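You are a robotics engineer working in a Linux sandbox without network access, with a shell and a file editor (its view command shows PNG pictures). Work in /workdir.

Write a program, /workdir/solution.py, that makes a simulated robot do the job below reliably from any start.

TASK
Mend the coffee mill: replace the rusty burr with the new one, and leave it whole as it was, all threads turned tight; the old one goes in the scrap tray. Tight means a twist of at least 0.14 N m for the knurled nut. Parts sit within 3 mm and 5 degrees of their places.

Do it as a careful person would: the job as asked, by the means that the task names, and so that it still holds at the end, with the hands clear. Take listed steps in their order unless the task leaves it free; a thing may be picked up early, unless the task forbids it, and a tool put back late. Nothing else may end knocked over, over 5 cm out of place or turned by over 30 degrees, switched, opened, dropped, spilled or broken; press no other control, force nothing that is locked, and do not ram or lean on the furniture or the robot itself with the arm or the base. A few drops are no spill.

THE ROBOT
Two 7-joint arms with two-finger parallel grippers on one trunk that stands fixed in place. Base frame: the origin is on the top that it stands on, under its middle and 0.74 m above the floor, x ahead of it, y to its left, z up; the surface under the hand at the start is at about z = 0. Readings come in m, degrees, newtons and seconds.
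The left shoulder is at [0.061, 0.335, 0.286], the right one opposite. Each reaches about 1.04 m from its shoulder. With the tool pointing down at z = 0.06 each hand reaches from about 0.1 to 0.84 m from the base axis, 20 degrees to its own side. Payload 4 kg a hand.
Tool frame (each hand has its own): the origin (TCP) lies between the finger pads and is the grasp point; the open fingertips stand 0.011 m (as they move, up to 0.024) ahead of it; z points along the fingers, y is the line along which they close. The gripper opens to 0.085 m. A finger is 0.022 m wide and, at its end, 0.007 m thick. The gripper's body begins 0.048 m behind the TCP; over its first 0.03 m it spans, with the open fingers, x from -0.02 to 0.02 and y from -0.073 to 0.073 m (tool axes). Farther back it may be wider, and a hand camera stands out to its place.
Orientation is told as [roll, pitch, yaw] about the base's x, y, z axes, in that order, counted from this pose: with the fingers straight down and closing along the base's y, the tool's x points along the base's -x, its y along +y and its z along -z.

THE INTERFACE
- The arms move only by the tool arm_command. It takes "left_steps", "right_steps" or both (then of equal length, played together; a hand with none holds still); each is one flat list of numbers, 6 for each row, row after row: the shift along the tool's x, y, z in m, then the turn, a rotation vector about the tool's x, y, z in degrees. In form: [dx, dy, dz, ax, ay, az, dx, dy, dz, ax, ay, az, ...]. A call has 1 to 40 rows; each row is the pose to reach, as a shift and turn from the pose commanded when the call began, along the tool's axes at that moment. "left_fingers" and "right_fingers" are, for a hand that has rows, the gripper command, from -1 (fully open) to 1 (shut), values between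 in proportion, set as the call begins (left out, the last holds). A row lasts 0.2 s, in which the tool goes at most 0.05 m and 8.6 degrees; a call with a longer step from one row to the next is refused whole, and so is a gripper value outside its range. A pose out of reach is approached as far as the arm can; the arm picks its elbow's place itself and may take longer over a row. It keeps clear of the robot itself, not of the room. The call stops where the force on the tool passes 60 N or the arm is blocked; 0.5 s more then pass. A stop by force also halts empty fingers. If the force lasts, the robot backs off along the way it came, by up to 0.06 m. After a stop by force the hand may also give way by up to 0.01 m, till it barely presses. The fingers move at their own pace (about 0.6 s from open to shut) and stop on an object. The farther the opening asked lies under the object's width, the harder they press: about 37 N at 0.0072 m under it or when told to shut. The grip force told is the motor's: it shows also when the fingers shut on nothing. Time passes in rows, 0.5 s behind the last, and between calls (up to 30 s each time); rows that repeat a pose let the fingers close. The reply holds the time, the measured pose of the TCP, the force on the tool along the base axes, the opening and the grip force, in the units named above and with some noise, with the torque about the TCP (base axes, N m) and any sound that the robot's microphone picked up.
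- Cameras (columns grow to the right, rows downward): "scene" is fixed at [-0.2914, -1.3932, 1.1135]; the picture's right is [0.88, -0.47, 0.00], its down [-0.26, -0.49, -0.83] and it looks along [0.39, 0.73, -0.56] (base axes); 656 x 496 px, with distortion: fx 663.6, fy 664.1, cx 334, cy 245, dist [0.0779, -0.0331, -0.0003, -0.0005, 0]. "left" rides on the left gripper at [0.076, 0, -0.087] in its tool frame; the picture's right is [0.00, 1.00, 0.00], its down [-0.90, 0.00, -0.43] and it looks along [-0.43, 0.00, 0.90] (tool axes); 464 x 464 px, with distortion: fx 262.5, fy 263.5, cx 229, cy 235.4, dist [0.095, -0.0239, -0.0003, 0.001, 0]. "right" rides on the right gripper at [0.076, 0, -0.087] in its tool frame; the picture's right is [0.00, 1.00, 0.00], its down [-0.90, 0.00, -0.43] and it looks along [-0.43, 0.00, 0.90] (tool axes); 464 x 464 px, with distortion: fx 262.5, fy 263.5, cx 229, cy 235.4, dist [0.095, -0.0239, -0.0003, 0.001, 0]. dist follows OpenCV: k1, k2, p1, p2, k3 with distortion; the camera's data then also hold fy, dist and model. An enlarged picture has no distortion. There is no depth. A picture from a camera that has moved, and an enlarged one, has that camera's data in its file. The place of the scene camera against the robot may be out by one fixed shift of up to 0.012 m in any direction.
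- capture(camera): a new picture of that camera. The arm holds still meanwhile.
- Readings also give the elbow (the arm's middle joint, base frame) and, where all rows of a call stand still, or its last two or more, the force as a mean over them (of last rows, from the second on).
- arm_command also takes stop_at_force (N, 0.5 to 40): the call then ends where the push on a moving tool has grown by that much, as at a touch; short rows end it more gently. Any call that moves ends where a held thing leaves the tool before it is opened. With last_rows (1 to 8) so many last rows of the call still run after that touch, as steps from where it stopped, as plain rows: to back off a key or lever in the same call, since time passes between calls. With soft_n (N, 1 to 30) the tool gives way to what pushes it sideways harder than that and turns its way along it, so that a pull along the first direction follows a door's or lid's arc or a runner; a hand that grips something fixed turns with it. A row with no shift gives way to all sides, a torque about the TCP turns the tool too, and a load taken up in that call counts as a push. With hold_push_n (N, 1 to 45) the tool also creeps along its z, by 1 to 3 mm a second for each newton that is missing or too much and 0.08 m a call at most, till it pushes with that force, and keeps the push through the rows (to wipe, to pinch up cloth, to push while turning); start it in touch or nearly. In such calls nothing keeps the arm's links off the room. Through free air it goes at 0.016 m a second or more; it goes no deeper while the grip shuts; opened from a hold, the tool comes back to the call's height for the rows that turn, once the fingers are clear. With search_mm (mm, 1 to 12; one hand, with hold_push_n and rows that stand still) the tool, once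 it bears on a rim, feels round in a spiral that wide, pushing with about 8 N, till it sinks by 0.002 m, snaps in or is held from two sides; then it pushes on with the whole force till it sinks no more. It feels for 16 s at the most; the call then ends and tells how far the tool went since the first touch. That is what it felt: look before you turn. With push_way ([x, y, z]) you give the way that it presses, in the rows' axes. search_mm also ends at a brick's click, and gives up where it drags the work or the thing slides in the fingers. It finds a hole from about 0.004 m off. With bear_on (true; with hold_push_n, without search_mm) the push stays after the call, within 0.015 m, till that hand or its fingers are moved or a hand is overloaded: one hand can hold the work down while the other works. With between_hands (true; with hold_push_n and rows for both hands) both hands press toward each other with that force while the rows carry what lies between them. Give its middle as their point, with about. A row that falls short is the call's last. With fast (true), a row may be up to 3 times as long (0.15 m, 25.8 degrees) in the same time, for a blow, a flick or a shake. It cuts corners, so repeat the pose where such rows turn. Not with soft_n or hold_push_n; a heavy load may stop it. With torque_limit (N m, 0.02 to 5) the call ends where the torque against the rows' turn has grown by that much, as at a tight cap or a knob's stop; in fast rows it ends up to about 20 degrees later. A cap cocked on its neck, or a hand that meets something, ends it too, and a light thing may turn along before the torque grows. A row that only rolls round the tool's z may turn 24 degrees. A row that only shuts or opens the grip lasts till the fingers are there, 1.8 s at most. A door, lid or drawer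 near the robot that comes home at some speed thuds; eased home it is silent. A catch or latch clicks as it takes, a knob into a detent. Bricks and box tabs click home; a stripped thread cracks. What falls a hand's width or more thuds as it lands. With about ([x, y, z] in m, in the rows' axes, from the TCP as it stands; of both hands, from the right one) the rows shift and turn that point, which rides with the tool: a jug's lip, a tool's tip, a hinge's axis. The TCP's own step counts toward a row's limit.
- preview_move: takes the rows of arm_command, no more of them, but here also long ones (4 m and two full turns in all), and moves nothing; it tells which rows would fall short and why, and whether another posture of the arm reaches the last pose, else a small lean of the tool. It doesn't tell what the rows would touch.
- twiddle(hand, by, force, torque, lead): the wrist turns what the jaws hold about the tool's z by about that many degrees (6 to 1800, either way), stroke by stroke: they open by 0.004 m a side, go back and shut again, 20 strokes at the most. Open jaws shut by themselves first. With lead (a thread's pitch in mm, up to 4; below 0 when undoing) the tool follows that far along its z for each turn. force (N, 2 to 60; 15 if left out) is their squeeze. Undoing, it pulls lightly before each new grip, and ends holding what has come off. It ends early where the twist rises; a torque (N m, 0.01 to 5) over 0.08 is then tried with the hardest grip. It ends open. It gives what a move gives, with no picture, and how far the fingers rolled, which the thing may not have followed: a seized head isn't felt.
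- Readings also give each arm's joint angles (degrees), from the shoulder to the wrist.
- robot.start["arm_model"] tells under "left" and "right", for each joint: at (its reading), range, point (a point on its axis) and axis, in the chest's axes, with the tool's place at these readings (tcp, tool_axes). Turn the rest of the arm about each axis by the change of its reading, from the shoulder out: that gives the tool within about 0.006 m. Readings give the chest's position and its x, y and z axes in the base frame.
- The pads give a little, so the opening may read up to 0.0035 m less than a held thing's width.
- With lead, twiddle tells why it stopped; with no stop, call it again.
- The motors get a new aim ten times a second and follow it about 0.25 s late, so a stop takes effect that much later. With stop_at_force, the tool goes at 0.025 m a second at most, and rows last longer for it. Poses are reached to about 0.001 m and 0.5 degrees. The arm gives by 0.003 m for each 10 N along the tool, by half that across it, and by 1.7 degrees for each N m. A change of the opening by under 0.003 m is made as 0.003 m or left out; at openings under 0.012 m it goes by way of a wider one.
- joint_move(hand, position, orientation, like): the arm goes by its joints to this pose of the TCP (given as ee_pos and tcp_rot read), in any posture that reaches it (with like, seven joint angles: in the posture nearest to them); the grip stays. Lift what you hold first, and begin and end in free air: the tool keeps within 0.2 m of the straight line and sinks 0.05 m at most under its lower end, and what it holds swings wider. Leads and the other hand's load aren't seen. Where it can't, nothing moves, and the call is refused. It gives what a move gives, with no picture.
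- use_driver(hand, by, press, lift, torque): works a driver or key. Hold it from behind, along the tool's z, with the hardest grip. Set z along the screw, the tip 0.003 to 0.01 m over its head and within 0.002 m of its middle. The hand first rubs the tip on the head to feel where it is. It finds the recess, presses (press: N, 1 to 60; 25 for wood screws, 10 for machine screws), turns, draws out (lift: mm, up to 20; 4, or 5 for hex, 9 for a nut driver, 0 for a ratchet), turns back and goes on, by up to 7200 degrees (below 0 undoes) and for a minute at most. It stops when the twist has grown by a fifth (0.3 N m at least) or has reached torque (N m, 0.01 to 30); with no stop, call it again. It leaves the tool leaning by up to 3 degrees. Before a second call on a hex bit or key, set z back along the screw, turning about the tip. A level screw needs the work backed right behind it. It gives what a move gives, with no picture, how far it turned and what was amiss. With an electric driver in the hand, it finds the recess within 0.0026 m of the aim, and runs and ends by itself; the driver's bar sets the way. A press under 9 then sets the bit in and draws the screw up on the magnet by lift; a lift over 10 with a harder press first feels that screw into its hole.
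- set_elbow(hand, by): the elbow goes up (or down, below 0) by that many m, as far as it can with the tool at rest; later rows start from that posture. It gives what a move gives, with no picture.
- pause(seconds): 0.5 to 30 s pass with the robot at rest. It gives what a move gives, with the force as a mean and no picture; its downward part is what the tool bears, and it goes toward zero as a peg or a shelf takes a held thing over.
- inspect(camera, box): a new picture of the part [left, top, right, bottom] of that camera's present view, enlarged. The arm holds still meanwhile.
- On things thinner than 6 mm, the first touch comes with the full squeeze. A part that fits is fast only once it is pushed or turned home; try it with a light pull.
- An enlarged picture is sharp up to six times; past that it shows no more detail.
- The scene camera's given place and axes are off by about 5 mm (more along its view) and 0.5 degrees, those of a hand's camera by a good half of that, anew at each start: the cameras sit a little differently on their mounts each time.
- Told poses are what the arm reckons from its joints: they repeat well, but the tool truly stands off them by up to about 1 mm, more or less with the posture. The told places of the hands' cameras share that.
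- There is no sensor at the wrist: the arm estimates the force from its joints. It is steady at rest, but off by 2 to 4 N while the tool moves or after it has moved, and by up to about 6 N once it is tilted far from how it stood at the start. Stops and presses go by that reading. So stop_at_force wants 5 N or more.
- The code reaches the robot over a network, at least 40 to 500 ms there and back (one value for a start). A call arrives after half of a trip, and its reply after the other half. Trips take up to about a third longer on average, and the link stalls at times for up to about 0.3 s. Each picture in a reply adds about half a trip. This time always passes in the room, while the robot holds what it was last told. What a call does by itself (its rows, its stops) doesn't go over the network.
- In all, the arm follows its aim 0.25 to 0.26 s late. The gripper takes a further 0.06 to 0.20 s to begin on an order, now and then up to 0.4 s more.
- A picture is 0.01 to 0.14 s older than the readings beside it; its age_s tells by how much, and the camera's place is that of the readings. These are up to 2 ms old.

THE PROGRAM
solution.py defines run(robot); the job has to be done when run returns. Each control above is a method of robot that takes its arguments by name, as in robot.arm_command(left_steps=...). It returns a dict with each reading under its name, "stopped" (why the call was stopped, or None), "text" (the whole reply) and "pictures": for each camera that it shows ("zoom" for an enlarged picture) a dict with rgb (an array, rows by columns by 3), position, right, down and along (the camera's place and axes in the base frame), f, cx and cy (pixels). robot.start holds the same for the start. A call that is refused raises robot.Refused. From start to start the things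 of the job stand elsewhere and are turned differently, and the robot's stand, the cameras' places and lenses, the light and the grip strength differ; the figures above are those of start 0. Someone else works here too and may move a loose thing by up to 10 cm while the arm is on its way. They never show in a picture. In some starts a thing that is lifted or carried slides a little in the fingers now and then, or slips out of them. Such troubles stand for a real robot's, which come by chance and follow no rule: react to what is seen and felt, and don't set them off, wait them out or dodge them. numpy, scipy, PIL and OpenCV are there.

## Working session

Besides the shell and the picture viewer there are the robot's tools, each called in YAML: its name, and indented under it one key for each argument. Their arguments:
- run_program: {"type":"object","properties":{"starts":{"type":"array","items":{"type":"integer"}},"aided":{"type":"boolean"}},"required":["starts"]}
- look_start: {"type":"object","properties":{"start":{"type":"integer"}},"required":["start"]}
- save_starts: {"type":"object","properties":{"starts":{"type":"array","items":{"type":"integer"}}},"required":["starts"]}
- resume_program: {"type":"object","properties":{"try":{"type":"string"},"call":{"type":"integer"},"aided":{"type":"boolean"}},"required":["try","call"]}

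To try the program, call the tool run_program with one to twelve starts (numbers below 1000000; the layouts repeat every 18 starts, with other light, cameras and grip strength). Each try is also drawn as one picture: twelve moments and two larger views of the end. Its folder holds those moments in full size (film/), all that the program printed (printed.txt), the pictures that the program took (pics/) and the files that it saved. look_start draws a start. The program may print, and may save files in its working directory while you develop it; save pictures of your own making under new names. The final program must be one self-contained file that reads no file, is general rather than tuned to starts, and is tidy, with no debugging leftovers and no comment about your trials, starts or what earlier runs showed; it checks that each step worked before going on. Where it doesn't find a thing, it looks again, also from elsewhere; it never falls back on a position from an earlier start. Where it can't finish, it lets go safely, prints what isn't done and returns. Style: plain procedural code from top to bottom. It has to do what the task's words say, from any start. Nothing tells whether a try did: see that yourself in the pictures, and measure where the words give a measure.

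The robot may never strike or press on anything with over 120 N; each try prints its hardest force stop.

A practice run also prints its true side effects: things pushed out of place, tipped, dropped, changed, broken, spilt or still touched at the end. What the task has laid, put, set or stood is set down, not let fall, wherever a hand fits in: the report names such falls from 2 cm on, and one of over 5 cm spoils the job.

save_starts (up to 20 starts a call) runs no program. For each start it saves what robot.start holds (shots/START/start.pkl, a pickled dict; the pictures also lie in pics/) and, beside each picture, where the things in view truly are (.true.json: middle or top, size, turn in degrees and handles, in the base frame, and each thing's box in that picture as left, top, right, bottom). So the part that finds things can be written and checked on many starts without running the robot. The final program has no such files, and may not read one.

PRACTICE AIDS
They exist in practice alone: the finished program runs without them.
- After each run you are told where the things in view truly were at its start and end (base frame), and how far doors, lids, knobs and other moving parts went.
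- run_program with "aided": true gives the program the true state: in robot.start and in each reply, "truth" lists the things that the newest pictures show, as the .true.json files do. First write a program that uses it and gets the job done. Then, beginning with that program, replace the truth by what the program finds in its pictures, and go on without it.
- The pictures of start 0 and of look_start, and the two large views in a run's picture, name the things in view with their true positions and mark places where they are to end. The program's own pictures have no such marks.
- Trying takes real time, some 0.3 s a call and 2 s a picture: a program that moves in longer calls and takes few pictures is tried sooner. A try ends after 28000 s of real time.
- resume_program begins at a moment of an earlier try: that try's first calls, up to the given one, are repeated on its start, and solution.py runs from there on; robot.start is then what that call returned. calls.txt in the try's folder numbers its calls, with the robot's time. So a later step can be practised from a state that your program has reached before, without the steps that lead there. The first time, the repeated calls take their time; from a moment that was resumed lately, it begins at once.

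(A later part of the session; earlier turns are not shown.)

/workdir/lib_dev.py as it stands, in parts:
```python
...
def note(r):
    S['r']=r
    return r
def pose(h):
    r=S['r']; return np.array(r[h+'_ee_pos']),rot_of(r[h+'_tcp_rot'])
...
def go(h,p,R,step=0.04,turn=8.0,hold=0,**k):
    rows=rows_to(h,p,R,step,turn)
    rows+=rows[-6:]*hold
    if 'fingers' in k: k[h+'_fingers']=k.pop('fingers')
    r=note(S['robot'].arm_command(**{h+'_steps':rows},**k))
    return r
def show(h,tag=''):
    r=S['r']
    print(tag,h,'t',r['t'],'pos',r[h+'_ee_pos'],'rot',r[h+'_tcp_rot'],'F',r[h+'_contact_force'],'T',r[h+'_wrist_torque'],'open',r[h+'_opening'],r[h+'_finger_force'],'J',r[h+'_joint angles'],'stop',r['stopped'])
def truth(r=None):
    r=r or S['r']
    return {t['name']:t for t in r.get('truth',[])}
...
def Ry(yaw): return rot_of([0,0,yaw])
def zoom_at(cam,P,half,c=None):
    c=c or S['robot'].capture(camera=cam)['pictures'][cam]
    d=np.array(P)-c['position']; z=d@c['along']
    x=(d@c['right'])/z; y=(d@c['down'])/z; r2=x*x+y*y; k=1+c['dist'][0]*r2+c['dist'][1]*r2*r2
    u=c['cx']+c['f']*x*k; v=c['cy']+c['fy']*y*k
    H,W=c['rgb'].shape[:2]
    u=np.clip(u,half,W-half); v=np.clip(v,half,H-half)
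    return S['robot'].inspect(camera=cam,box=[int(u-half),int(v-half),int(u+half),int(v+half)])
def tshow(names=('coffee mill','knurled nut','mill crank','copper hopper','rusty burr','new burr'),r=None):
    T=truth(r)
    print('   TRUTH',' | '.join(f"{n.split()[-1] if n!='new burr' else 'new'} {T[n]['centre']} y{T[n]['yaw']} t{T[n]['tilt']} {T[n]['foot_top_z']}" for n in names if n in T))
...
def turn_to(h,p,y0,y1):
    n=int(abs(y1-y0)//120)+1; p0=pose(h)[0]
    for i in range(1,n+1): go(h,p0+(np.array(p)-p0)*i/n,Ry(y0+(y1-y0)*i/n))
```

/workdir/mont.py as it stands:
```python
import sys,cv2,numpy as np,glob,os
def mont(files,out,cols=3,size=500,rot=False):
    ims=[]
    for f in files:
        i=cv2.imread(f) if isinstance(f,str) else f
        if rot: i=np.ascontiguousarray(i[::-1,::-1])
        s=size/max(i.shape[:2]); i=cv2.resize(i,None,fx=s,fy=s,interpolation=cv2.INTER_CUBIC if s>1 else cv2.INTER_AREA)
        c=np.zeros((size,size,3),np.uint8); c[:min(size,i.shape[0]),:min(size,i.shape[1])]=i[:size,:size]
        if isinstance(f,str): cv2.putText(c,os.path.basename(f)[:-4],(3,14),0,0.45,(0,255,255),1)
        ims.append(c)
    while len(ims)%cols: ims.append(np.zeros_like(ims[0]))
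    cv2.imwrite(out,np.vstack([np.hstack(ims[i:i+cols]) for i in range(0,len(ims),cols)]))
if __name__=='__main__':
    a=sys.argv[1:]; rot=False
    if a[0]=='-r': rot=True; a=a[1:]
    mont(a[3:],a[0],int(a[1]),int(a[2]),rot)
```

```bash
cd /workdir; cut -c1-220 runs/005_start5/printed.txt; cat runs/005_start5/calls.txt | tail -12; P=runs/005_start5/pics; python3 mont.py -r my/m.png 2 750 $(ls $P/*.png | grep -v 000_ | head -4)
```

```text
 left t 9.2 pos [0.5504, 0.6004, 0.419] rot [-0.2, 0.3, -60.2] F [0.8, -0.3, 0.1] T [-0.12, 0.12, 0.03] open 0.0853 0.0 J [-15.8, 42.9, 53.9, 28.6, -37.7, 117.0, -78.2] stop None
 left t 11.5 pos [0.5846, 0.5404, 0.4025] rot [0.1, -48.2, -59.9] F [1.8, -1.4, -0.7] T [-0.14, 0.07, -0.23] open 0.0853 0.0 J [-32.5, 40.2, 30.1, 52.9, -64.3, 109.6, -72.7] stop None
 left t 13.9 pos [0.5827, 0.5409, 0.1682] rot [0.0, -48.1, -59.8] F [1.1, -1.8, -0.6] T [0.04, 0.11, 0.21] open 0.0853 0.1 J [-30.8, 51.8, 28.1, 76.5, -64.4, 89.6, -45.2] stop None
[0.5239 0.6403 0.1694]
 left t 17.1 pos [0.5835, 0.5398, 0.351] rot [0.1, -47.6, -60.2] F [-0.1, -0.1, -0.2] T [-0.13, 0.01, 0.02] open 0.0853 0.0 J [-31.2, 41.0, 29.8, 60.8, -61.9, 104.4, -65.6] stop None
 left t 19.1 pos [0.6271, 0.4671, 0.3498] rot [0.1, -0.3, -59.9] F [-0.3, 0.0, 0.7] T [-0.07, 0.03, 0.04] open 0.0853 0.1 J [0.7, 42.9, 43.6, 41.1, -29.1, 103.0, -93.1] stop None
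 left t 23.9 pos [0.6266, 0.4666, 0.2989] rot [-0.1, -0.1, -179.6] F [2.5, -0.8, 0.0] T [0.13, 0.55, 0.04] open 0.0853 0.0 J [-5.0, 40.1, 20.7, 51.1, -13.0, 90.7, 20.6] stop None
 left t 25.3 pos [0.6258, 0.4666, 0.2601] rot [-0.3, 0.2, 180.0] F [0.6, -0.5, -0.6] T [0.18, 0.25, 0.03] open 0.0388 0.1 J [-4.4, 40.2, 20.2, 58.1, -12.8, 83.3, 21.5] stop None
 left t 26.7 pos [0.6261, 0.4681, 0.2226] rot [0.4, 0.1, -180.0] F [-0.2, 0.2, -0.9] T [-0.15, 0.09, -0.05] open 0.0388 0.1 J [-3.9, 41.7, 21.5, 62.6, -14.8, 78.2, 23.3] stop None
 left t 94.0 pos [0.6251, 0.4659, 0.2257] rot [0.5, 0.2, -1.2] F [1.3, 0.8, -0.3] T [-0.18, 0.4, -0.07] open 0.0425 0.1 J [7.6, 45.6, 46.7, 63.2, -31.1, 82.9, -145.6] stop None
    {'stopped': None, 'fingers rolled': -720.0, 'strokes': 6}
   TRUTH mill [0.626, 0.467, 0.103] y153.0 t0 [0.0, 0.206] | nut [0.626, 0.467, 0.207] y162.0 t0 [0.198, 0.216] | crank [0.584, 0.482, 0.199] y161.0 t4 [0.176, 0.223] | hopper [0.626, 0.467, 0.144] y153.0 t0 [0.113, 0.17
 left t 163.1 pos [0.6253, 0.4664, 0.229] rot [0.0, 0.3, -0.9] F [1.4, 1.0, 1.9] T [-0.21, 0.23, -0.06] open 0.0411 0.1 J [5.1, 44.5, 41.5, 62.2, -27.7, 82.7, -148.0] stop None
    {'stopped': None, 'fingers rolled': -720.0, 'strokes': 5}
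   TRUTH mill [0.626, 0.467, 0.103] y153.0 t0 [0.0, 0.206] | nut [0.626, 0.467, 0.209] y164.0 t0 [0.2, 0.218] | crank [0.584, 0.482, 0.199] y161.0 t4 [0.176, 0.223] | hopper [0.626, 0.467, 0.144] y153.0 t0 [0.113, 0.176]
 left t 232.6 pos [0.6263, 0.4662, 0.2318] rot [-0.4, 0.3, -1.2] F [1.1, 0.9, 0.7] T [-0.16, 0.24, -0.04] open 0.0411 0.1 J [4.0, 44.2, 39.7, 61.3, -26.9, 83.2, -148.4] stop None
    {'stopped': None, 'fingers rolled': -720.0, 'strokes': 5}
   TRUTH mill [0.626, 0.467, 0.103] y153.0 t0 [0.0, 0.206] | nut [0.626, 0.467, 0.211] y163.0 t0 [0.202, 0.22] | crank [0.584, 0.482, 0.199] y161.0 t4 [0.176, 0.223] | hopper [0.626, 0.467, 0.144] y153.0 t0 [0.113, 0.176
 left t 299.3 pos [0.6255, 0.4663, 0.2338] rot [0.2, -0.8, -108.8] F [0.3, 0.5, -1.4] T [-0.13, 0.01, -0.18] open 0.0408 0.1 J [-6.9, 40.9, 15.3, 61.0, -10.9, 79.6, -50.6] stop it turns too hard, or the strokes slip, at 
    {'stopped': 'it turns too hard, or the strokes slip, at about 0.54 N m', 'fingers rolled': -280.0, 'strokes': 7}
   TRUTH mill [0.626, 0.467, 0.103] y153.0 t0 [0.0, 0.206] | nut [0.626, 0.467, 0.211] y163.0 t0 [0.202, 0.22] | crank [0.584, 0.481, 0.199] y161.0 t4 [0.176, 0.223] | hopper [0.626, 0.467, 0.144] y153.0 t0 [0.113, 0.176
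 left t 338.3 pos [0.6262, 0.4668, 0.2429] rot [0.9, -0.1, 169.0] F [-0.9, 2.4, -0.5] T [-0.37, -0.07, -0.02] open 0.0 30.2 J [-15.7, 40.9, -3.4, 58.7, 1.4, 80.9, 23.9] stop the grip shut on nothing
    {'stopped': 'the grip shut on nothing', 'fingers rolled': -159.0, 'strokes': 4}
   TRUTH mill [0.626, 0.467, 0.103] y153.0 t0 [0.0, 0.206] | nut [0.626, 0.467, 0.211] y157.0 t0 [0.202, 0.22] | crank [0.584, 0.482, 0.199] y161.0 t4 [0.176, 0.223] | hopper [0.626, 0.467, 0.144] y153.0 t0 [0.113, 0.176
 left t 339.7 pos [0.6259, 0.4668, 0.2724] rot [0.9, 0.0, 169.0] F [-0.5, 1.0, -2.0] T [-0.15, -0.03, 0.03] open 0.0 30.5 J [-15.6, 40.2, -3.3, 54.5, 1.3, 85.7, 24.0] stop None
   TRUTH mill [0.626, 0.467, 0.103] y153.0 t0 [0.0, 0.206] | nut [0.626, 0.467, 0.211] y157.0 t0 [0.202, 0.22] | crank [0.584, 0.482, 0.199] y161.0 t4 [0.176, 0.223] | hopper [0.626, 0.467, 0.144] y153.0 t0 [0.113, 0.176
12 21.5 s arm_command
13 23.9 s arm_command
14 25.3 s arm_command
15 26.7 s arm_command
16 94.0 s twiddle
17 163.1 s twiddle
18 232.6 s twiddle
19 299.3 s twiddle
20 338.3 s twiddle
21 338.6 s capture
22 339.7 s arm_command
23 340.0 s capture
```

View /workdir/my/m.png

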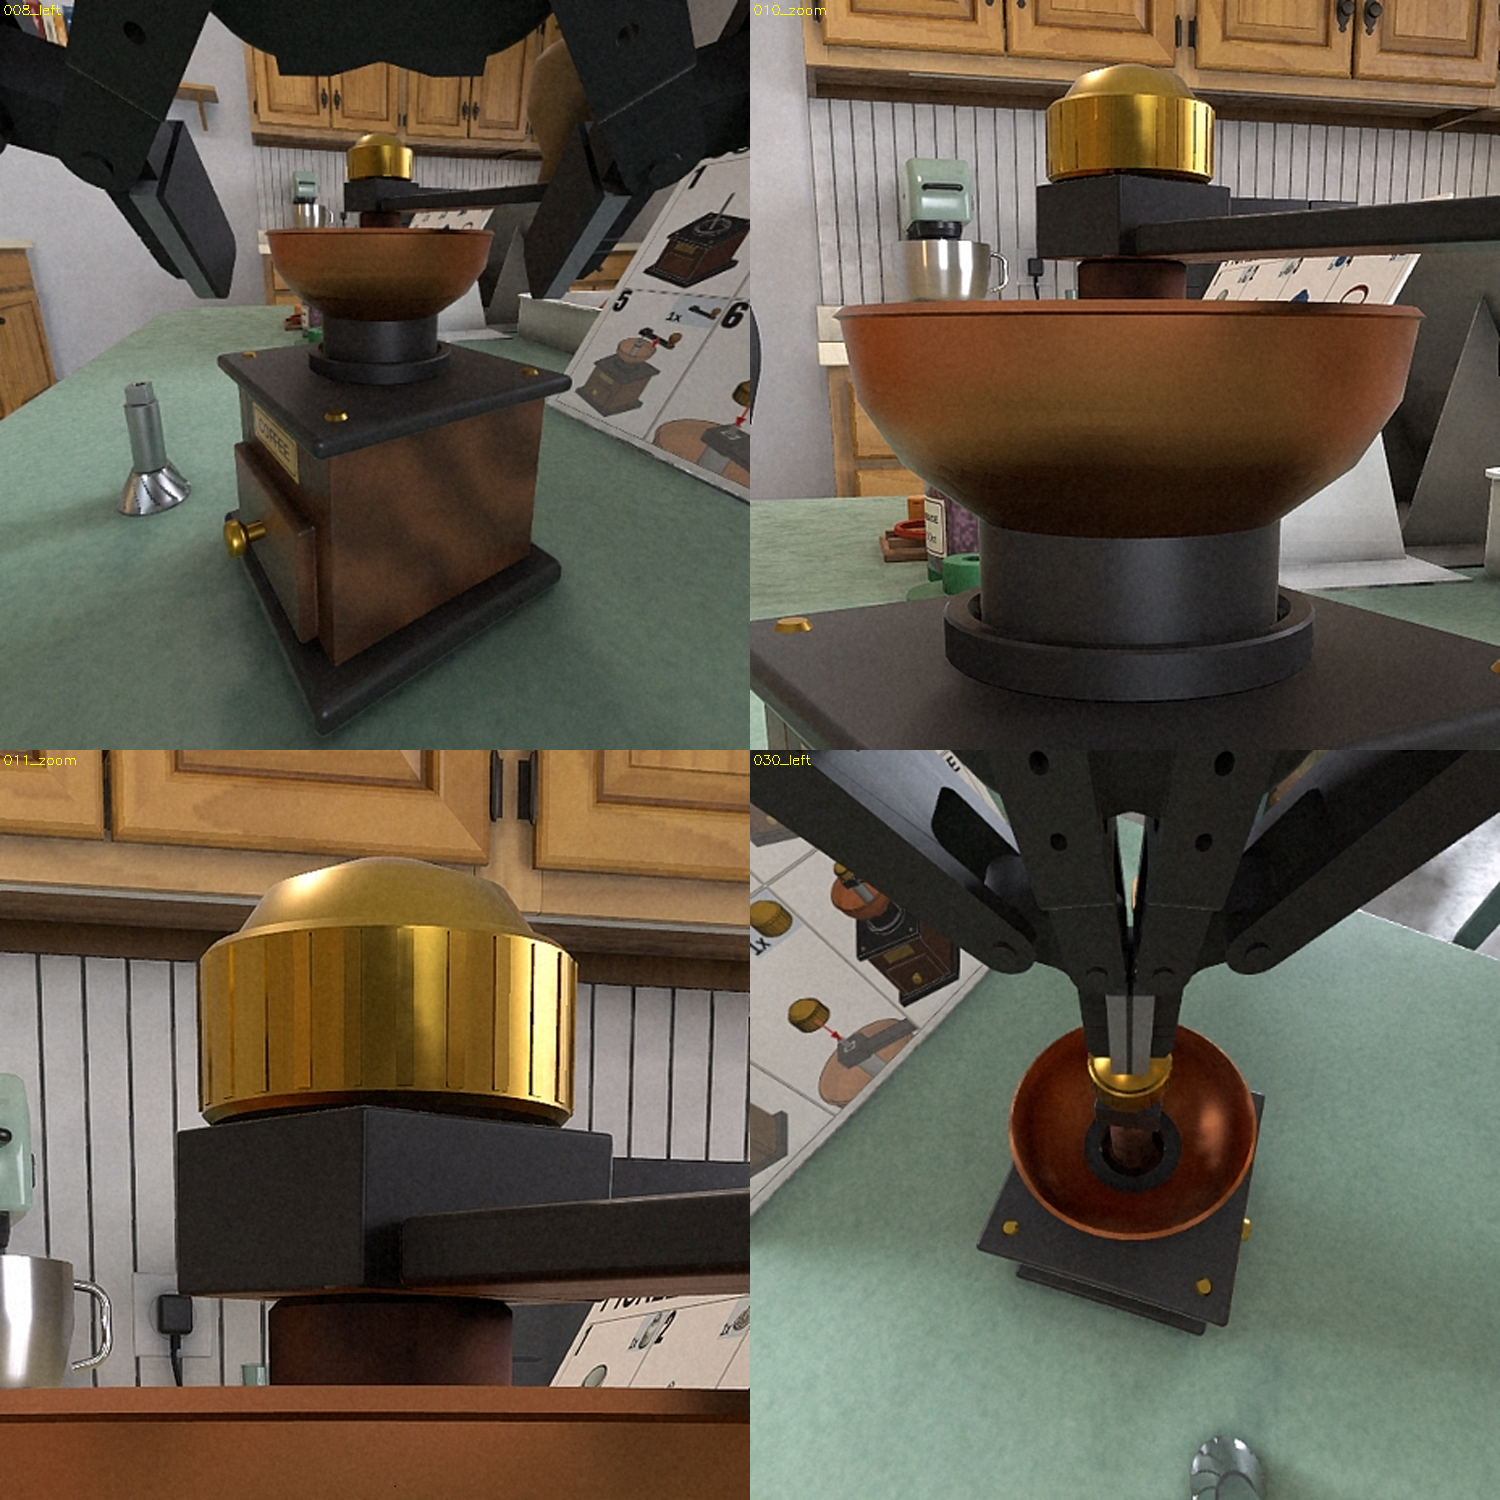

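```bash
cd /workdir; cat > geo.py <<'EOF'
import json,numpy as np,cv2
def load(f):
    c=json.load(open(f[:-4]+'.json'))
    for k in ('position','right','down','along'): c[k]=np.array(c[k])
    c['rgb']=cv2.imread(f)[:,:,::-1].copy(); return c
def ray(c,u,v):
    if 'dist' in c:
        K=np.array([[c['f'],0,c['cx']],[0,c['fy'],c['cy']],[0,0,1]])
        x,y=cv2.undistortPoints(np.array([[[u,v]]],float),K,np.array(c['dist'],float))[0,0]
    else: x,y=(u-c['cx'])/c['f'],(v-c['cy'])/c['f']
    d=c['along']+x*c['right']+y*c['down']; return d/np.linalg.norm(d)
def onz(c,u,v,z):
    d=ray(c,u,v); return c['position']+d*(z-c['position'][2])/d[2]
def sil(c,u,v,M):
    d=ray(c,u,v); o=c['position']; t=((M[:2]-o[:2])@d[:2])/(d[:2]@d[:2]); P=o+t*d
    return np.linalg.norm(P[:2]-M[:2]),P[2]
EOF
python3 -c "
from geo import *
M=np.array([0.626,0.467,0])
c=load('runs/005_start5/pics/010_zoom.png'); n=c['rgb'].shape[0]; print(n)
def S(c,x,y,x0,y0): 
    n=c['rgb'].shape[0]; return np.round(np.array(sil(c,n-1-(x-x0)*n/750,n-1-(y-y0)*n/750,M))*1000,1)
for nm,a,b in [('rim',(835,313),(1425,316)),('rimtop',(845,305),(1417,307)),('band',(860,395),(1403,400)),('k2',(903,460),(1358,463)),('neck top',(980,520),(1279,523)),('neck',(982,600),(1277,600)),('collar top',(945,612),(1313,612)),('collar bot',(946,655),(1311,655)),('nut',(1047,115),(1215,115)),('shaft',(1079,280),(1186,280))]:
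    print(nm,S(c,*a,750,0),S(c,*b,750,0))
c=load('runs/005_start5/pics/011_zoom.png')
for nm,a,b in [('knurl top',(198,965),(578,965)),('knurl bot',(203,1108),(574,1108)),('dome',(388,857),(388,857)),('hub',(178,1130),(178,1290)),('shaft',(271,1340),(513,1340))]:
    print(nm,S(c,*a,0,750),S(c,*b,0,750))
"
cat > body.py <<'EOF'
def run(robot):
    S['robot']=robot; note(robot.start)
    T=truth(); h='left'
    M=np.array(T['coffee mill']['centre']); M[2]=0
    show(h)
    go(h,M+[0,0,0.227],Ry(0),hold=2); show(h)
    turn_to(h,M+[0,0,0.227],0,153); go(h,M+[0,0,0.227],Ry(153),hold=2); show(h)
    r=go(h,M+[0,0,0.227],Ry(153),hold=4,fingers=0.45); show(h); tshow(r=robot.capture(camera=h))
    r=go(h,M+[0,0,0.231],Ry(153),step=0.001,hold=3); show(h); tshow(r=robot.capture(camera=h))
    r=go(h,M+[0,0,0.24],Ry(153),step=0.002,hold=3,stop_at_force=10); show(h); tshow(r=robot.capture(camera=h))
    robot.inspect(camera=h,box=[170,230,290,350])
EOF
cat lib_dev.py body.py > solution.py
```

```text
464
rim [ 48.1 173.2] [ 51.2 172.6]
rimtop [ 46.5 174.5] [ 49.8 174. ]
band [ 45.  160.1] [ 48.6 159.2]
k2 [ 38.6 149. ] [ 41.7 148.4]
neck top [ 25.7 137.8] [ 28.5 137.3]
neck [ 25.9 123.1] [ 28.7 123.1]
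collar top [ 32.6 121.4] [ 35.3 121.4]
collar bot [ 32.9 113.2] [ 35.3 113.2]
nut [ 12.1 204.5] [ 15.6 204.4]
shaft [  7.2 178.8] [ 11.2 178.7]
knurl top [ 12.4 205.2] [ 15.5 205.1]
knurl bot [ 12.3 195.5] [ 15.4 195.4]
dome [  1.6 212.5] [  1.6 212.5]
hub [ 14.1 193.9] [ 14.4 182.7]
shaft [  7.4 179.2] [ 11.1 179.1]
```

resume_program:
  try: "runs/005_start5"
  call: 18
  aided: true

```text
start 5: the program ran to its end; ended at 244 s after 11 calls; force stops 0; side effects: handmill nut is still touched; picture: runs/006_start5/film.png
truly, at the start (base frame, m): coffee mill middle [0.626, 0.467, 0.103], turned 153.0 degrees; grounds drawer middle [0.634, 0.483, 0.044], turned 153.0 degrees; new burr middle [0.791, 0.491, 0.041], turned 40.0 degrees; copper hopper middle [0.626, 0.467, 0.144], turned 153.0 degrees; mill crank middle [0.587, 0.487, 0.201], turned 153.0 degrees; knurled nut middle [0.626, 0.467, 0.205], turned 153.0 degrees; rusty burr middle [0.626, 0.467, 0.154], turned 153.0 degrees; handmill scrap top [0.233, 0.064, 0.004], turned -145.0 degrees; leaflet middle [0.363, 0.237, 0.133], turned 140.0 degrees; orange t-shirt middle [0.512, -0.168, 0.036], its own corners (two of the hem, then the upper outer ends) [[0.459, -0.227, 0.005], [0.505, -0.171, 0.005], [0.616, -0.203, 0.005], [0.419, -0.153, 0.005]], the middle of its top edge [0.588, -0.125, 0.009], 20% lying open; enamel basin middle [0.516, -0.177, 0.04], turned -45.0 degrees
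truly, at the end (base frame, m): coffee mill middle [0.626, 0.467, 0.103], turned 153.0 degrees; grounds drawer middle [0.634, 0.483, 0.044], turned 153.0 degrees; new burr middle [0.791, 0.491, 0.041], turned 40.0 degrees; copper hopper middle [0.625, 0.467, 0.144], turned 153.0 degrees; mill crank middle [0.583, 0.482, 0.199], turned 161.0 degrees; knurled nut middle [0.625, 0.467, 0.211], turned 163.0 degrees; rusty burr middle [0.625, 0.467, 0.154], turned 161.0 degrees; handmill scrap top [0.233, 0.064, 0.004], turned -145.0 degrees; leaflet middle [0.363, 0.237, 0.133], turned 140.0 degrees; orange t-shirt middle [0.512, -0.168, 0.036], its own corners (two of the hem, then the upper outer ends) [[0.459, -0.227, 0.005], [0.505, -0.171, 0.005], [0.616, -0.203, 0.005], [0.419, -0.153, 0.005]], the middle of its top edge [0.588, -0.125, 0.009], 20% lying open; enamel basin middle [0.516, -0.177, 0.04], turned -45.0 degrees
 left t 232.6 pos [0.6261, 0.4661, 0.2317] rot [-0.4, 0.3, -1.2] F [1.1, 0.9, 0.7] T [-0.16, 0.24, -0.04] open 0.0411 0.0 J [4.0, 44.2, 39.7, 61.3, -26.9, 83.2, -148.4] stop None
 left t 233.9 pos [0.6257, 0.4673, 0.2272] rot [-0.2, -0.1, -0.2] F [-0.3, 1.0, -0.9] T [-0.16, -0.01, -0.08] open 0.0411 0.0 J [4.4, 44.1, 39.9, 62.8, -27.0, 81.6, -148.9] stop None
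 left t 238.8 pos [0.6252, 0.4664, 0.2268] rot [0.1, 0.1, 48.7] F [0.9, -0.6, -1.1] T [-0.05, 0.22, -0.09] open 0.0411 0.1 J [14.7, 73.7, 112.7, 63.2, -84.4, 117.3, -175.5] stop None
 left t 240.3 pos [0.6246, 0.4648, 0.227] rot [-0.2, -0.3, 49.0] F [2.2, -1.1, -1.2] T [0.02, 0.17, 0.12] open 0.0275 18.9 J [15.2, 73.7, 112.9, 64.2, -84.4, 117.0, -175.3] stop None
   TRUTH mill [0.626, 0.467, 0.103] y153.0 t0 [0.0, 0.206] | nut [0.626, 0.467, 0.211] y163.0 t0 [0.202, 0.22] | crank [0.584, 0.482, 0.199] y161.0 t4 [0.176, 0.223] | hopper [0.626, 0.467, 0.144] y153.0 t0 [0.113, 0.176] | burr [0.625, 0.467, 0.154] y161.0 t0 [0.113, 0.195] | new [0.791, 0.491, 0.041] y40.0 t0 [0.0, 0.082]
 left t 241.8 pos [0.6244, 0.4648, 0.2269] rot [-0.4, -0.5, 49.2] F [6.0, -0.8, -0.3] T [-0.08, 0.14, 0.13] open 0.0275 18.4 J [15.4, 73.7, 112.9, 64.7, -84.4, 116.8, -175.3] stop None
   TRUTH mill [0.626, 0.467, 0.103] y153.0 t0 [0.0, 0.206] | nut [0.626, 0.467, 0.211] y163.0 t0 [0.202, 0.22] | crank [0.584, 0.482, 0.199] y161.0 t4 [0.176, 0.223] | hopper [0.626, 0.467, 0.144] y153.0 t0 [0.113, 0.176] | burr [0.625, 0.467, 0.154] y161.0 t0 [0.113, 0.195] | new [0.791, 0.491, 0.041] y40.0 t0 [0.0, 0.082]
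 left t 243.2 pos [0.6243, 0.4649, 0.2269] rot [-0.5, -0.5, 49.2] F [7.7, -1.8, 0.0] T [-0.07, 0.15, 0.18] open 0.0275 18.6 J [15.4, 73.7, 112.8, 64.8, -84.4, 116.7, -175.2] stop None
   TRUTH mill [0.626, 0.467, 0.103] y153.0 t0 [0.0, 0.206] | nut [0.625, 0.467, 0.211] y163.0 t0 [0.202, 0.22] | crank [0.583, 0.482, 0.199] y161.0 t5 [0.176, 0.223] | hopper [0.626, 0.467, 0.144] y153.0 t0 [0.113, 0.176] | burr [0.625, 0.467, 0.154] y161.0 t0 [0.113, 0.195] | new [0.791, 0.491, 0.041] y40.0 t0 [0.0, 0.082]
```

```bash
cd /workdir; ls runs; cut -c1-330 runs/006*/printed.txt
```

```text
002_start0
003_start0
004_start5
005_start5
006_start5
 left t 232.6 pos [0.6261, 0.4661, 0.2317] rot [-0.4, 0.3, -1.2] F [1.1, 0.9, 0.7] T [-0.16, 0.24, -0.04] open 0.0411 0.0 J [4.0, 44.2, 39.7, 61.3, -26.9, 83.2, -148.4] stop None
 left t 233.9 pos [0.6257, 0.4673, 0.2272] rot [-0.2, -0.1, -0.2] F [-0.3, 1.0, -0.9] T [-0.16, -0.01, -0.08] open 0.0411 0.0 J [4.4, 44.1, 39.9, 62.8, -27.0, 81.6, -148.9] stop None
 left t 238.8 pos [0.6252, 0.4664, 0.2268] rot [0.1, 0.1, 48.7] F [0.9, -0.6, -1.1] T [-0.05, 0.22, -0.09] open 0.0411 0.1 J [14.7, 73.7, 112.7, 63.2, -84.4, 117.3, -175.5] stop None
 left t 240.3 pos [0.6246, 0.4648, 0.227] rot [-0.2, -0.3, 49.0] F [2.2, -1.1, -1.2] T [0.02, 0.17, 0.12] open 0.0275 18.9 J [15.2, 73.7, 112.9, 64.2, -84.4, 117.0, -175.3] stop None
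   TRUTH mill [0.626, 0.467, 0.103] y153.0 t0 [0.0, 0.206] | nut [0.626, 0.467, 0.211] y163.0 t0 [0.202, 0.22] | crank [0.584, 0.482, 0.199] y161.0 t4 [0.176, 0.223] | hopper [0.626, 0.467, 0.144] y153.0 t0 [0.113, 0.176] | burr [0.625, 0.467, 0.154] y161.0 t0 [0.113, 0.195] | new [0.791, 0.491, 0.041] y40.0 t0 [0.0, 0.082]
 left t 241.8 pos [0.6244, 0.4648, 0.2269] rot [-0.4, -0.5, 49.2] F [6.0, -0.8, -0.3] T [-0.08, 0.14, 0.13] open 0.0275 18.4 J [15.4, 73.7, 112.9, 64.7, -84.4, 116.8, -175.3] stop None
   TRUTH mill [0.626, 0.467, 0.103] y153.0 t0 [0.0, 0.206] | nut [0.626, 0.467, 0.211] y163.0 t0 [0.202, 0.22] | crank [0.584, 0.482, 0.199] y161.0 t4 [0.176, 0.223] | hopper [0.626, 0.467, 0.144] y153.0 t0 [0.113, 0.176] | burr [0.625, 0.467, 0.154] y161.0 t0 [0.113, 0.195] | new [0.791, 0.491, 0.041] y40.0 t0 [0.0, 0.082]
 left t 243.2 pos [0.6243, 0.4649, 0.2269] rot [-0.5, -0.5, 49.2] F [7.7, -1.8, 0.0] T [-0.07, 0.15, 0.18] open 0.0275 18.6 J [15.4, 73.7, 112.8, 64.8, -84.4, 116.7, -175.2] stop None
   TRUTH mill [0.626, 0.467, 0.103] y153.0 t0 [0.0, 0.206] | nut [0.625, 0.467, 0.211] y163.0 t0 [0.202, 0.22] | crank [0.583, 0.482, 0.199] y161.0 t5 [0.176, 0.223] | hopper [0.626, 0.467, 0.144] y153.0 t0 [0.113, 0.176] | burr [0.625, 0.467, 0.154] y161.0 t0 [0.113, 0.195] | new [0.791, 0.491, 0.041] y40.0 t0 [0.0, 0.082]
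```

```bash
cd /workdir; cat >> lib_dev.py <<'EOF'
SH={'left':np.array([0.061,0.335,0.286]),'right':np.array([0.061,-0.335,0.286])}
def az(h,p): return np.degrees(np.arctan2(p[1]-SH[h][1],p[0]-SH[h][0]))
def split(R):
    z=R[:,2]; ax=np.cross([0,0,-1],z); s=np.linalg.norm(ax)
    lean=ax/s*np.arctan2(s,-z[2]) if s>1e-9 else np.zeros(3)
    F=Rot.from_rotvec(-lean).as_matrix()@R
    return np.degrees(np.arctan2(-F[1,0],-F[0,0])),lean
def join(yaw,lean): return Rot.from_rotvec(lean).as_matrix()@Ry(yaw)
def send(h,poses,fingers=None,**k):
    p0,Ra=pose(h); rows=[]
    for p,R in poses: rows+=list(Ra.T@(p-p0))+list(np.degrees(Rot.from_matrix(Ra.T@R).as_rotvec()))
    if fingers is not None: k[h+'_fingers']=float(np.clip(1-2*fingers/0.085,-1,1))
    return note(S['robot'].arm_command(**{h+'_steps':[float(v) for v in rows]},**k))
def mv(h,p,R,step=0.045,turn=8,hold=0,wait=0,**k):
    p=np.array(p,float); p0,Ra=pose(h); y0,l0=split(Ra); y1,l1=split(R)
    a0,a1=az(h,p0),az(h,p); y0=a0+(y0-a0)%360; y1=a1+(y1-a1)%360
    ang=abs(y1-y0)+np.degrees(np.linalg.norm(l1-l0))
    n=int(max(1,np.ceil(np.linalg.norm(p-p0)/step),np.ceil(ang/turn)))
    P=[(p0,Ra)]*wait+[(p0+(p-p0)*i/n,join(y0+(y1-y0)*i/n,l0+(l1-l0)*i/n)) for i in range(1,n+1)]; P+=P[-1:]*hold
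    for i in range(0,len(P),40): r=send(h,P[i:i+40],**k)
    return r
def settle(h,p,R,tol=0.0003,n=4,verbose=False):
    for i in range(n):
        q,Q=pose(h); e=np.linalg.norm(q-p); a=np.degrees(Rot.from_matrix(Q.T@R).magnitude())
        if verbose: print('     settle',np.round((q-p)*1000,1),round(a,2))
        if e<tol and a<0.25: break
        mv(h,p,R)
def rel(h,rows,fingers=None,**k):
    if fingers is not None: k[h+'_fingers']=float(np.clip(1-2*fingers/0.085,-1,1))
    return note(S['robot'].arm_command(**{h+'_steps':[float(v) for r in rows for v in r]},**k))
Z=[0]*6
def cap(h):
    r=S['robot'].capture(camera=h); tshow(r=r); S['T']=truth(r); return r['pictures'][h]
EOF
cat > body.py <<'EOF'
def run(robot):
    S['robot']=robot; note(robot.start)
    T=truth(); h='left'
    M=np.array(T['coffee mill']['centre']); M[2]=0
    show(h)
    mv(h,M+[0,0,0.235],Ry(153),fast=True,turn=24); show(h)
    mv(h,M+[0,0,0.227],Ry(153)); settle(h,M+[0,0,0.227],Ry(153),verbose=True,n=6); show(h)
    r=rel(h,[Z],fingers=0.022); show(h); cap(h)
    robot.inspect(camera=h,box=[170,230,290,350])
    r=rel(h,[[0,0,-0.001*i,0,0,0] for i in (1,2,3,3,3)]); show(h); cap(h)
    r=rel(h,[[0,0,-0.002*i,0,0,0] for i in (1,2,3,4,5,5)],stop_at_force=8); show(h); cap(h)
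    robot.inspect(camera=h,box=[170,230,290,350])
EOF
cat lib_dev.py body.py > solution.py
```

```text
(no output)
```

resume_program:
  try: "runs/005_start5"
  call: 18
  aided: true

```text
start 5: the program ran to its end; ended at 251 s after 16 calls; force stops 0; side effects: handmill nut is still touched; picture: runs/007_start5/film.png
truly, at the start (base frame, m): coffee mill middle [0.626, 0.467, 0.103], turned 153.0 degrees; grounds drawer middle [0.634, 0.483, 0.044], turned 153.0 degrees; new burr middle [0.791, 0.491, 0.041], turned 40.0 degrees; copper hopper middle [0.626, 0.467, 0.144], turned 153.0 degrees; mill crank middle [0.587, 0.487, 0.201], turned 153.0 degrees; knurled nut middle [0.626, 0.467, 0.205], turned 153.0 degrees; rusty burr middle [0.626, 0.467, 0.154], turned 153.0 degrees; handmill scrap top [0.233, 0.064, 0.004], turned -145.0 degrees; leaflet middle [0.363, 0.237, 0.133], turned 140.0 degrees; orange t-shirt middle [0.512, -0.168, 0.036], its own corners (two of the hem, then the upper outer ends) [[0.459, -0.227, 0.005], [0.505, -0.171, 0.005], [0.616, -0.203, 0.005], [0.419, -0.153, 0.005]], the middle of its top edge [0.588, -0.125, 0.009], 20% lying open; enamel basin middle [0.516, -0.177, 0.04], turned -45.0 degrees
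truly, at the end (base frame, m): coffee mill middle [0.626, 0.467, 0.103], turned 153.0 degrees; grounds drawer middle [0.634, 0.483, 0.044], turned 153.0 degrees; new burr middle [0.791, 0.491, 0.041], turned 40.0 degrees; copper hopper middle [0.626, 0.467, 0.144], turned 153.0 degrees; mill crank middle [0.584, 0.482, 0.199], turned 161.0 degrees; knurled nut middle [0.626, 0.468, 0.223], turned 166.0 degrees; rusty burr middle [0.625, 0.467, 0.154], turned 161.0 degrees; handmill scrap top [0.233, 0.064, 0.004], turned -145.0 degrees; leaflet middle [0.363, 0.237, 0.133], turned 140.0 degrees; orange t-shirt middle [0.512, -0.168, 0.036], its own corners (two of the hem, then the upper outer ends) [[0.459, -0.227, 0.005], [0.505, -0.171, 0.005], [0.616, -0.203, 0.005], [0.419, -0.153, 0.005]], the middle of its top edge [0.588, -0.125, 0.009], 20% lying open; enamel basin middle [0.516, -0.177, 0.04], turned -45.0 degrees
 left t 232.6 pos [0.6261, 0.4661, 0.2317] rot [-0.4, 0.3, -1.2] F [1.1, 0.9, 0.7] T [-0.16, 0.24, -0.04] open 0.0411 0.0 J [4.0, 44.2, 39.7, 61.3, -26.9, 83.2, -148.4] stop None
 left t 236.4 pos [0.626, 0.4675, 0.2355] rot [0.0, 0.0, 153.0] F [-0.3, 0.0, 0.2] T [0.0, -0.02, -0.14] open 0.0411 0.2 J [-37.4, 53.5, -63.3, 58.9, 45.9, 89.9, 14.5] stop None
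     settle [-0.7  0.1 -0.7] 0.1
     settle [ 0.8 -0.7  0.5] 0.14
     settle [ 0.5  0.3 -0.2] 0.0
     settle [-0.6 -0.1 -0.5] 0.0
     settle [0.5 0.2 0.7] 0.1
     settle [-0.7 -0.1 -0.3] 0.0
 left t 243.4 pos [0.6263, 0.4672, 0.2276] rot [0.1, 0.0, 153.0] F [0.9, -0.6, -1.8] T [-0.02, 0.15, -0.13] open 0.0411 0.0 J [-37.5, 53.7, -62.8, 59.8, 45.8, 88.8, 14.3] stop None
 left t 244.8 pos [0.6257, 0.466, 0.2275] rot [0.0, 0.1, 152.8] F [-1.2, -1.3, -0.3] T [-0.11, 0.29, -0.11] open 0.0272 21.7 J [-37.6, 53.6, -62.9, 60.3, 45.8, 88.5, 14.2] stop None
   TRUTH mill [0.626, 0.467, 0.103] y153.0 t0 [0.0, 0.206] | nut [0.626, 0.467, 0.211] y164.0 t0 [0.202, 0.22] | crank [0.584, 0.482, 0.199] y161.0 t4 [0.176, 0.223] | hopper [0.626, 0.467, 0.144] y153.0 t0 [0.113, 0.176] | burr [0.625, 0.467, 0.154] y161.0 t0 [0.113, 0.195] | new [0.791, 0.491, 0.041] y40.0 t0 [0.0, 0.082]
 left t 247.6 pos [0.6257, 0.4661, 0.2275] rot [0.1, 0.1, 152.7] F [0.3, -2.4, -3.6] T [-0.12, 0.27, -0.13] open 0.0272 21.7 J [-37.7, 53.6, -62.9, 60.3, 45.7, 88.5, 14.3] stop None
   TRUTH mill [0.626, 0.467, 0.103] y153.0 t0 [0.0, 0.206] | nut [0.626, 0.467, 0.211] y164.0 t0 [0.202, 0.22] | crank [0.584, 0.482, 0.199] y161.0 t4 [0.176, 0.223] | hopper [0.626, 0.467, 0.144] y153.0 t0 [0.113, 0.176] | burr [0.625, 0.467, 0.154] y161.0 t0 [0.113, 0.195] | new [0.791, 0.491, 0.041] y40.0 t0 [0.0, 0.082]
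 left t 250.0 pos [0.626, 0.4671, 0.2398] rot [-0.2, 0.2, 152.9] F [-0.6, 0.2, -2.1] T [0.01, 0.02, -0.07] open 0.0272 21.6 J [-37.3, 52.8, -62.8, 58.8, 45.3, 89.8, 14.8] stop None
   TRUTH mill [0.626, 0.467, 0.103] y153.0 t0 [0.0, 0.206] | nut [0.626, 0.468, 0.223] y166.0 t0 [0.214, 0.232] | crank [0.584, 0.482, 0.199] y161.0 t4 [0.176, 0.223] | hopper [0.626, 0.467, 0.144] y153.0 t0 [0.113, 0.176] | burr [0.625, 0.467, 0.154] y161.0 t0 [0.113, 0.195] | new [0.791, 0.491, 0.041] y40.0 t0 [0.0, 0.082]
```

```bash
cd /workdir; P=runs/007_start5/pics; python3 mont.py my/m.png 2 500 $P/*zoom.png; cut -c1-200 runs/007*/printed.txt | head -12
```

```text
 left t 232.6 pos [0.6261, 0.4661, 0.2317] rot [-0.4, 0.3, -1.2] F [1.1, 0.9, 0.7] T [-0.16, 0.24, -0.04] open 0.0411 0.0 J [4.0, 44.2, 39.7, 61.3, -26.9, 83.2, -148.4] stop None
 left t 236.4 pos [0.626, 0.4675, 0.2355] rot [0.0, 0.0, 153.0] F [-0.3, 0.0, 0.2] T [0.0, -0.02, -0.14] open 0.0411 0.2 J [-37.4, 53.5, -63.3, 58.9, 45.9, 89.9, 14.5] stop None
     settle [-0.7  0.1 -0.7] 0.1
     settle [ 0.8 -0.7  0.5] 0.14
     settle [ 0.5  0.3 -0.2] 0.0
     settle [-0.6 -0.1 -0.5] 0.0
     settle [0.5 0.2 0.7] 0.1
     settle [-0.7 -0.1 -0.3] 0.0
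 left t 243.4 pos [0.6263, 0.4672, 0.2276] rot [0.1, 0.0, 153.0] F [0.9, -0.6, -1.8] T [-0.02, 0.15, -0.13] open 0.0411 0.0 J [-37.5, 53.7, -62.8, 59.8, 45.8, 88.8, 14.3] stop None
 left t 244.8 pos [0.6257, 0.466, 0.2275] rot [0.0, 0.1, 152.8] F [-1.2, -1.3, -0.3] T [-0.11, 0.29, -0.11] open 0.0272 21.7 J [-37.6, 53.6, -62.9, 60.3, 45.8, 88.5, 14.2] stop None
   TRUTH mill [0.626, 0.467, 0.103] y153.0 t0 [0.0, 0.206] | nut [0.626, 0.467, 0.211] y164.0 t0 [0.202, 0.22] | crank [0.584, 0.482, 0.199] y161.0 t4 [0.176, 0.223] | hopper [0.626, 0.467, 0.144] y15
 left t 247.6 pos [0.6257, 0.4661, 0.2275] rot [0.1, 0.1, 152.7] F [0.3, -2.4, -3.6] T [-0.12, 0.27, -0.13] open 0.0272 21.7 J [-37.7, 53.6, -62.9, 60.3, 45.7, 88.5, 14.3] stop None
```

View /workdir/my/m.png

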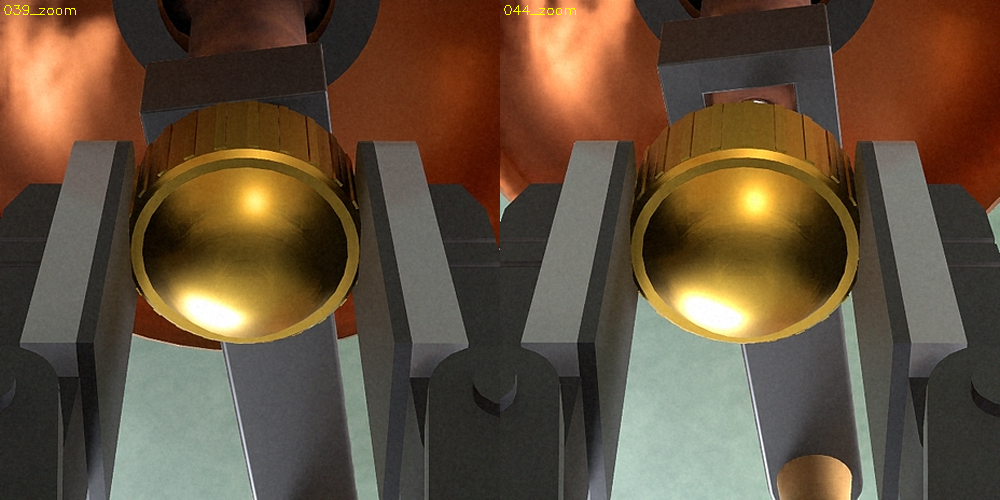

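```bash
cd /workdir; cat >> lib_dev.py <<'EOF'
def roll(h,deg,dz=0,wait=0,turn=24,**k):
    n=int(np.ceil(abs(deg)/turn))
    return rel(h,[Z]*wait+[[0,0,dz*i/n,0,0,deg*i/n] for i in range(1,n+1)],**k)
def Rtilt(yaw,ax=0,ay=0): return Ry(yaw)@Rot.from_rotvec([ax,ay,0],degrees=True).as_matrix()
def V(*a): return np.array(a,float)
EOF
cat > body.py <<'EOF'
def run(robot):
    S['robot']=robot; note(robot.start)
    T=truth(); h='right'
    M=np.array(T['coffee mill']['centre']); M[2]=0; my=T['coffee mill']['yaw']
    mv('left',[0.25,0.5,0.45],Ry(az('left',[0.25,0.5])+40),fast=True,turn=20,step=0.08)
    a=az(h,M)
    for r_,z in ((290,0.33),(180,0.30),(70,0.27)):
        mv(h,M+[0,0,z],Ry(a+r_),fast=True,turn=20,hold=1); show(h); c=cap(h); zoom_at(h,M+[0,0,0.16],100,c)
    p0=pose(h)[0]; tot=np.zeros(3)
    for d in [(0,0,0),(.3,0,0),(.3,0,0),(.3,0,0),(-.3,0,0),(-.3,0,0),(-.3,0,0),(-.3,0,0),(0,.5,0),(0,.5,0),(0,-.5,0),(0,-.5,0),(0,0,1),(0,0,1),(0,0,-1),(0,0,-1)]:
        rel(h,[list(np.array(d)/1000)+[0,0,0]]); tot+=d
        print('cmd',tot.round(1),'meas',(pose(h)[1].T@(pose(h)[0]-p0)*1000).round(1))
    mv(h,M+[0,0,0.24],Ry(a+50),fingers=0.040); 
    z=0.2215
    mv(h,M+[0,0,z],Ry(a+50),hold=1); show(h)
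    for i in range(9):
        roll(h,-260,dz=-0.00072,wait=3,fingers=0.020); show(h,'undo'); z=min(z+0.00072,0.2275)
        if i==8: break
        p,R=pose(h); d=R.T@(M+[0,0,z]-p)
        rel(h,[Z,Z]+[[0,0,0,0,0,260*j/11] for j in range(1,12)],fingers=0.040); show(h,'back')
        if i%3==0: cap(h)
    cap(h)
    rel(h,[[0,0,-0.002*i,0,0,0] for i in (1,2,3,4,5,6,7)],stop_at_force=8); show(h); cap(h)
EOF
cat lib_dev.py body.py > solution.py
```

```text
(no output)
```

run_program:
  starts: [0]
  aided: true

```text
start 0: the program ran to its end; ended at 110 s after 51 calls; force stops 0; side effects: handmill nut is still touched; picture: runs/008_start0/film.png
truly, at the start (base frame, m): coffee mill middle [0.306, -0.002, 0.103], turned -112.0 degrees; grounds drawer middle [0.289, 0.004, 0.044], turned -112.0 degrees; new burr middle [0.2, 0.155, 0.041], turned -74.0 degrees; copper hopper middle [0.306, -0.002, 0.144], turned -112.0 degrees; mill crank middle [0.29, -0.043, 0.201], turned -112.0 degrees; knurled nut middle [0.306, -0.002, 0.205], turned -112.0 degrees; rusty burr middle [0.306, -0.002, 0.154], turned -112.0 degrees; leaflet middle [0.537, -0.244, 0.133], turned -85.0 degrees; stoneware weight middle [0.345, 0.253, 0.013], turned -90.0 degrees; screw lid middle [0.255, 0.325, 0.022], turned -90.0 degrees
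truly, at the end (base frame, m): coffee mill middle [0.306, -0.002, 0.103], turned -112.0 degrees; grounds drawer middle [0.289, 0.004, 0.044], turned -112.0 degrees; new burr middle [0.2, 0.155, 0.041], turned -74.0 degrees; copper hopper middle [0.306, -0.002, 0.144], turned -112.0 degrees; mill crank middle [0.29, -0.043, 0.199], turned -110.0 degrees; knurled nut middle [0.306, -0.002, 0.225], turned 61.0 degrees; rusty burr middle [0.306, -0.002, 0.154], turned -110.0 degrees; stoneware weight middle [0.345, 0.253, 0.013], turned -90.0 degrees; leaflet middle [0.537, -0.244, 0.133], turned -85.0 degrees; screw lid middle [0.255, 0.325, 0.022], turned -90.0 degrees; jar of red cabbage middle [0.295, 0.46, 0.07], turned -90.0 degrees; press grid middle [0.36, 0.34, 0.016], turned -90.0 degrees; airlock cup middle [0.37, 0.624, 0.049], turned -90.0 degrees; grommet middle [0.37, 0.573, 0.036], turned -90.0 degrees; sealing ring middle [0.26, 0.6, 0.019], turned -90.0 degrees
101.7, -49.3, 87.5, -77.6] stop None
undo right t 79.0 pos [0.3065, -0.0027, 0.2259] rot [0.2, 0.0, 3.7] F [-2.5, 1.3, 0.1] T [0.02, 0.06, -0.13] open 0.028 36.0 J [6.0, 51.3, -91.4, 98.5, 51.6, 85.5, 80.2] stop None
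back right t 83.5 pos [0.3066, -0.0018, 0.2261] rot [-0.1, -0.1, 103.2] F [0.3, 0.2, 0.0] T [0.04, 0.14, 0.08] open 0.04 0.0 J [104.1, 49.8, 97.0, 101.6, -49.5, 87.8, -77.6] stop None
undo right t 88.3 pos [0.3062, -0.0028, 0.2263] rot [0.2, 0.3, 4.0] F [-4.1, 1.2, -1.0] T [0.08, 0.05, -0.2] open 0.0272 36.0 J [5.9, 51.4, -91.4, 98.3, 51.3, 85.6, 80.8] stop None
back right t 93.1 pos [0.306, -0.0014, 0.2275] rot [-0.1, -0.2, 103.0] F [-0.1, -0.4, -0.1] T [0.11, 0.01, -0.08] open 0.0404 0.1 J [104.3, 49.6, 97.1, 101.5, -49.4, 87.8, -77.9] stop None
   TRUTH mill [0.306, -0.002, 0.103] y-112.0 t0 [0.0, 0.206] | nut [0.306, -0.002, 0.21] y-100.0 t0 [0.201, 0.219] | crank [0.29, -0.043, 0.199] y-110.0 t4 [0.176, 0.223] | hopper [0.306, -0.002, 0.144] y-112.0 t0 [0.113, 0.176] | burr [0.306, -0.002, 0.154] y-110.0 t0 [0.113, 0.195] | new [0.2, 0.155, 0.041] y-74.0 t0 [0.0, 0.082]
undo right t 97.9 pos [0.3061, -0.0027, 0.227] rot [0.2, 0.0, 3.6] F [-3.4, 1.3, 0.8] T [0.2, 0.2, -0.08] open 0.0276 35.9 J [6.0, 51.1, -91.3, 98.4, 51.3, 85.6, 80.2] stop None
back right t 102.7 pos [0.3057, -0.0017, 0.2282] rot [-0.3, -0.1, 103.1] F [0.3, -0.4, -0.8] T [0.19, 0.01, -0.02] open 0.0396 0.0 J [104.6, 49.5, 97.2, 101.7, -49.2, 87.5, -78.0] stop None
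undo right t 107.5 pos [0.3069, -0.0025, 0.2289] rot [0.3, 0.1, 3.7] F [-2.8, -1.1, -0.5] T [0.26, -0.06, -0.14] open 0.028 36.6 J [5.9, 51.3, -91.7, 98.1, 51.3, 85.9, 80.4] stop None
   TRUTH mill [0.306, -0.002, 0.103] y-112.0 t0 [0.0, 0.206] | nut [0.307, -0.002, 0.212] y61.0 t0 [0.203, 0.221] | crank [0.29, -0.043, 0.199] y-110.0 t4 [0.176, 0.223] | hopper [0.306, -0.002, 0.144] y-112.0 t0 [0.113, 0.176] | burr [0.306, -0.002, 0.154] y-110.0 t0 [0.113, 0.195] | new [0.2, 0.155, 0.041] y-74.0 t0 [0.0, 0.082]
 right t 109.7 pos [0.3068, -0.0022, 0.2425] rot [0.2, 0.1, 3.3] F [0.5, -0.4, -2.0] T [0.16, 0.1, -0.16] open 0.028 36.3 J [5.8, 50.1, -92.2, 96.5, 50.0, 87.3, 81.2] stop None
   TRUTH mill [0.306, -0.002, 0.103] y-112.0 t0 [0.0, 0.206] | nut [0.306, -0.002, 0.225] y61.0 t0 [0.216, 0.235] | crank [0.29, -0.043, 0.199] y-110.0 t4 [0.176, 0.223] | hopper [0.306, -0.002, 0.144] y-112.0 t0 [0.113, 0.176] | burr [0.306, -0.002, 0.154] y-110.0 t0 [0.113, 0.195] | new [0.2, 0.155, 0.041] y-74.0 t0 [0.0, 0.082]
```

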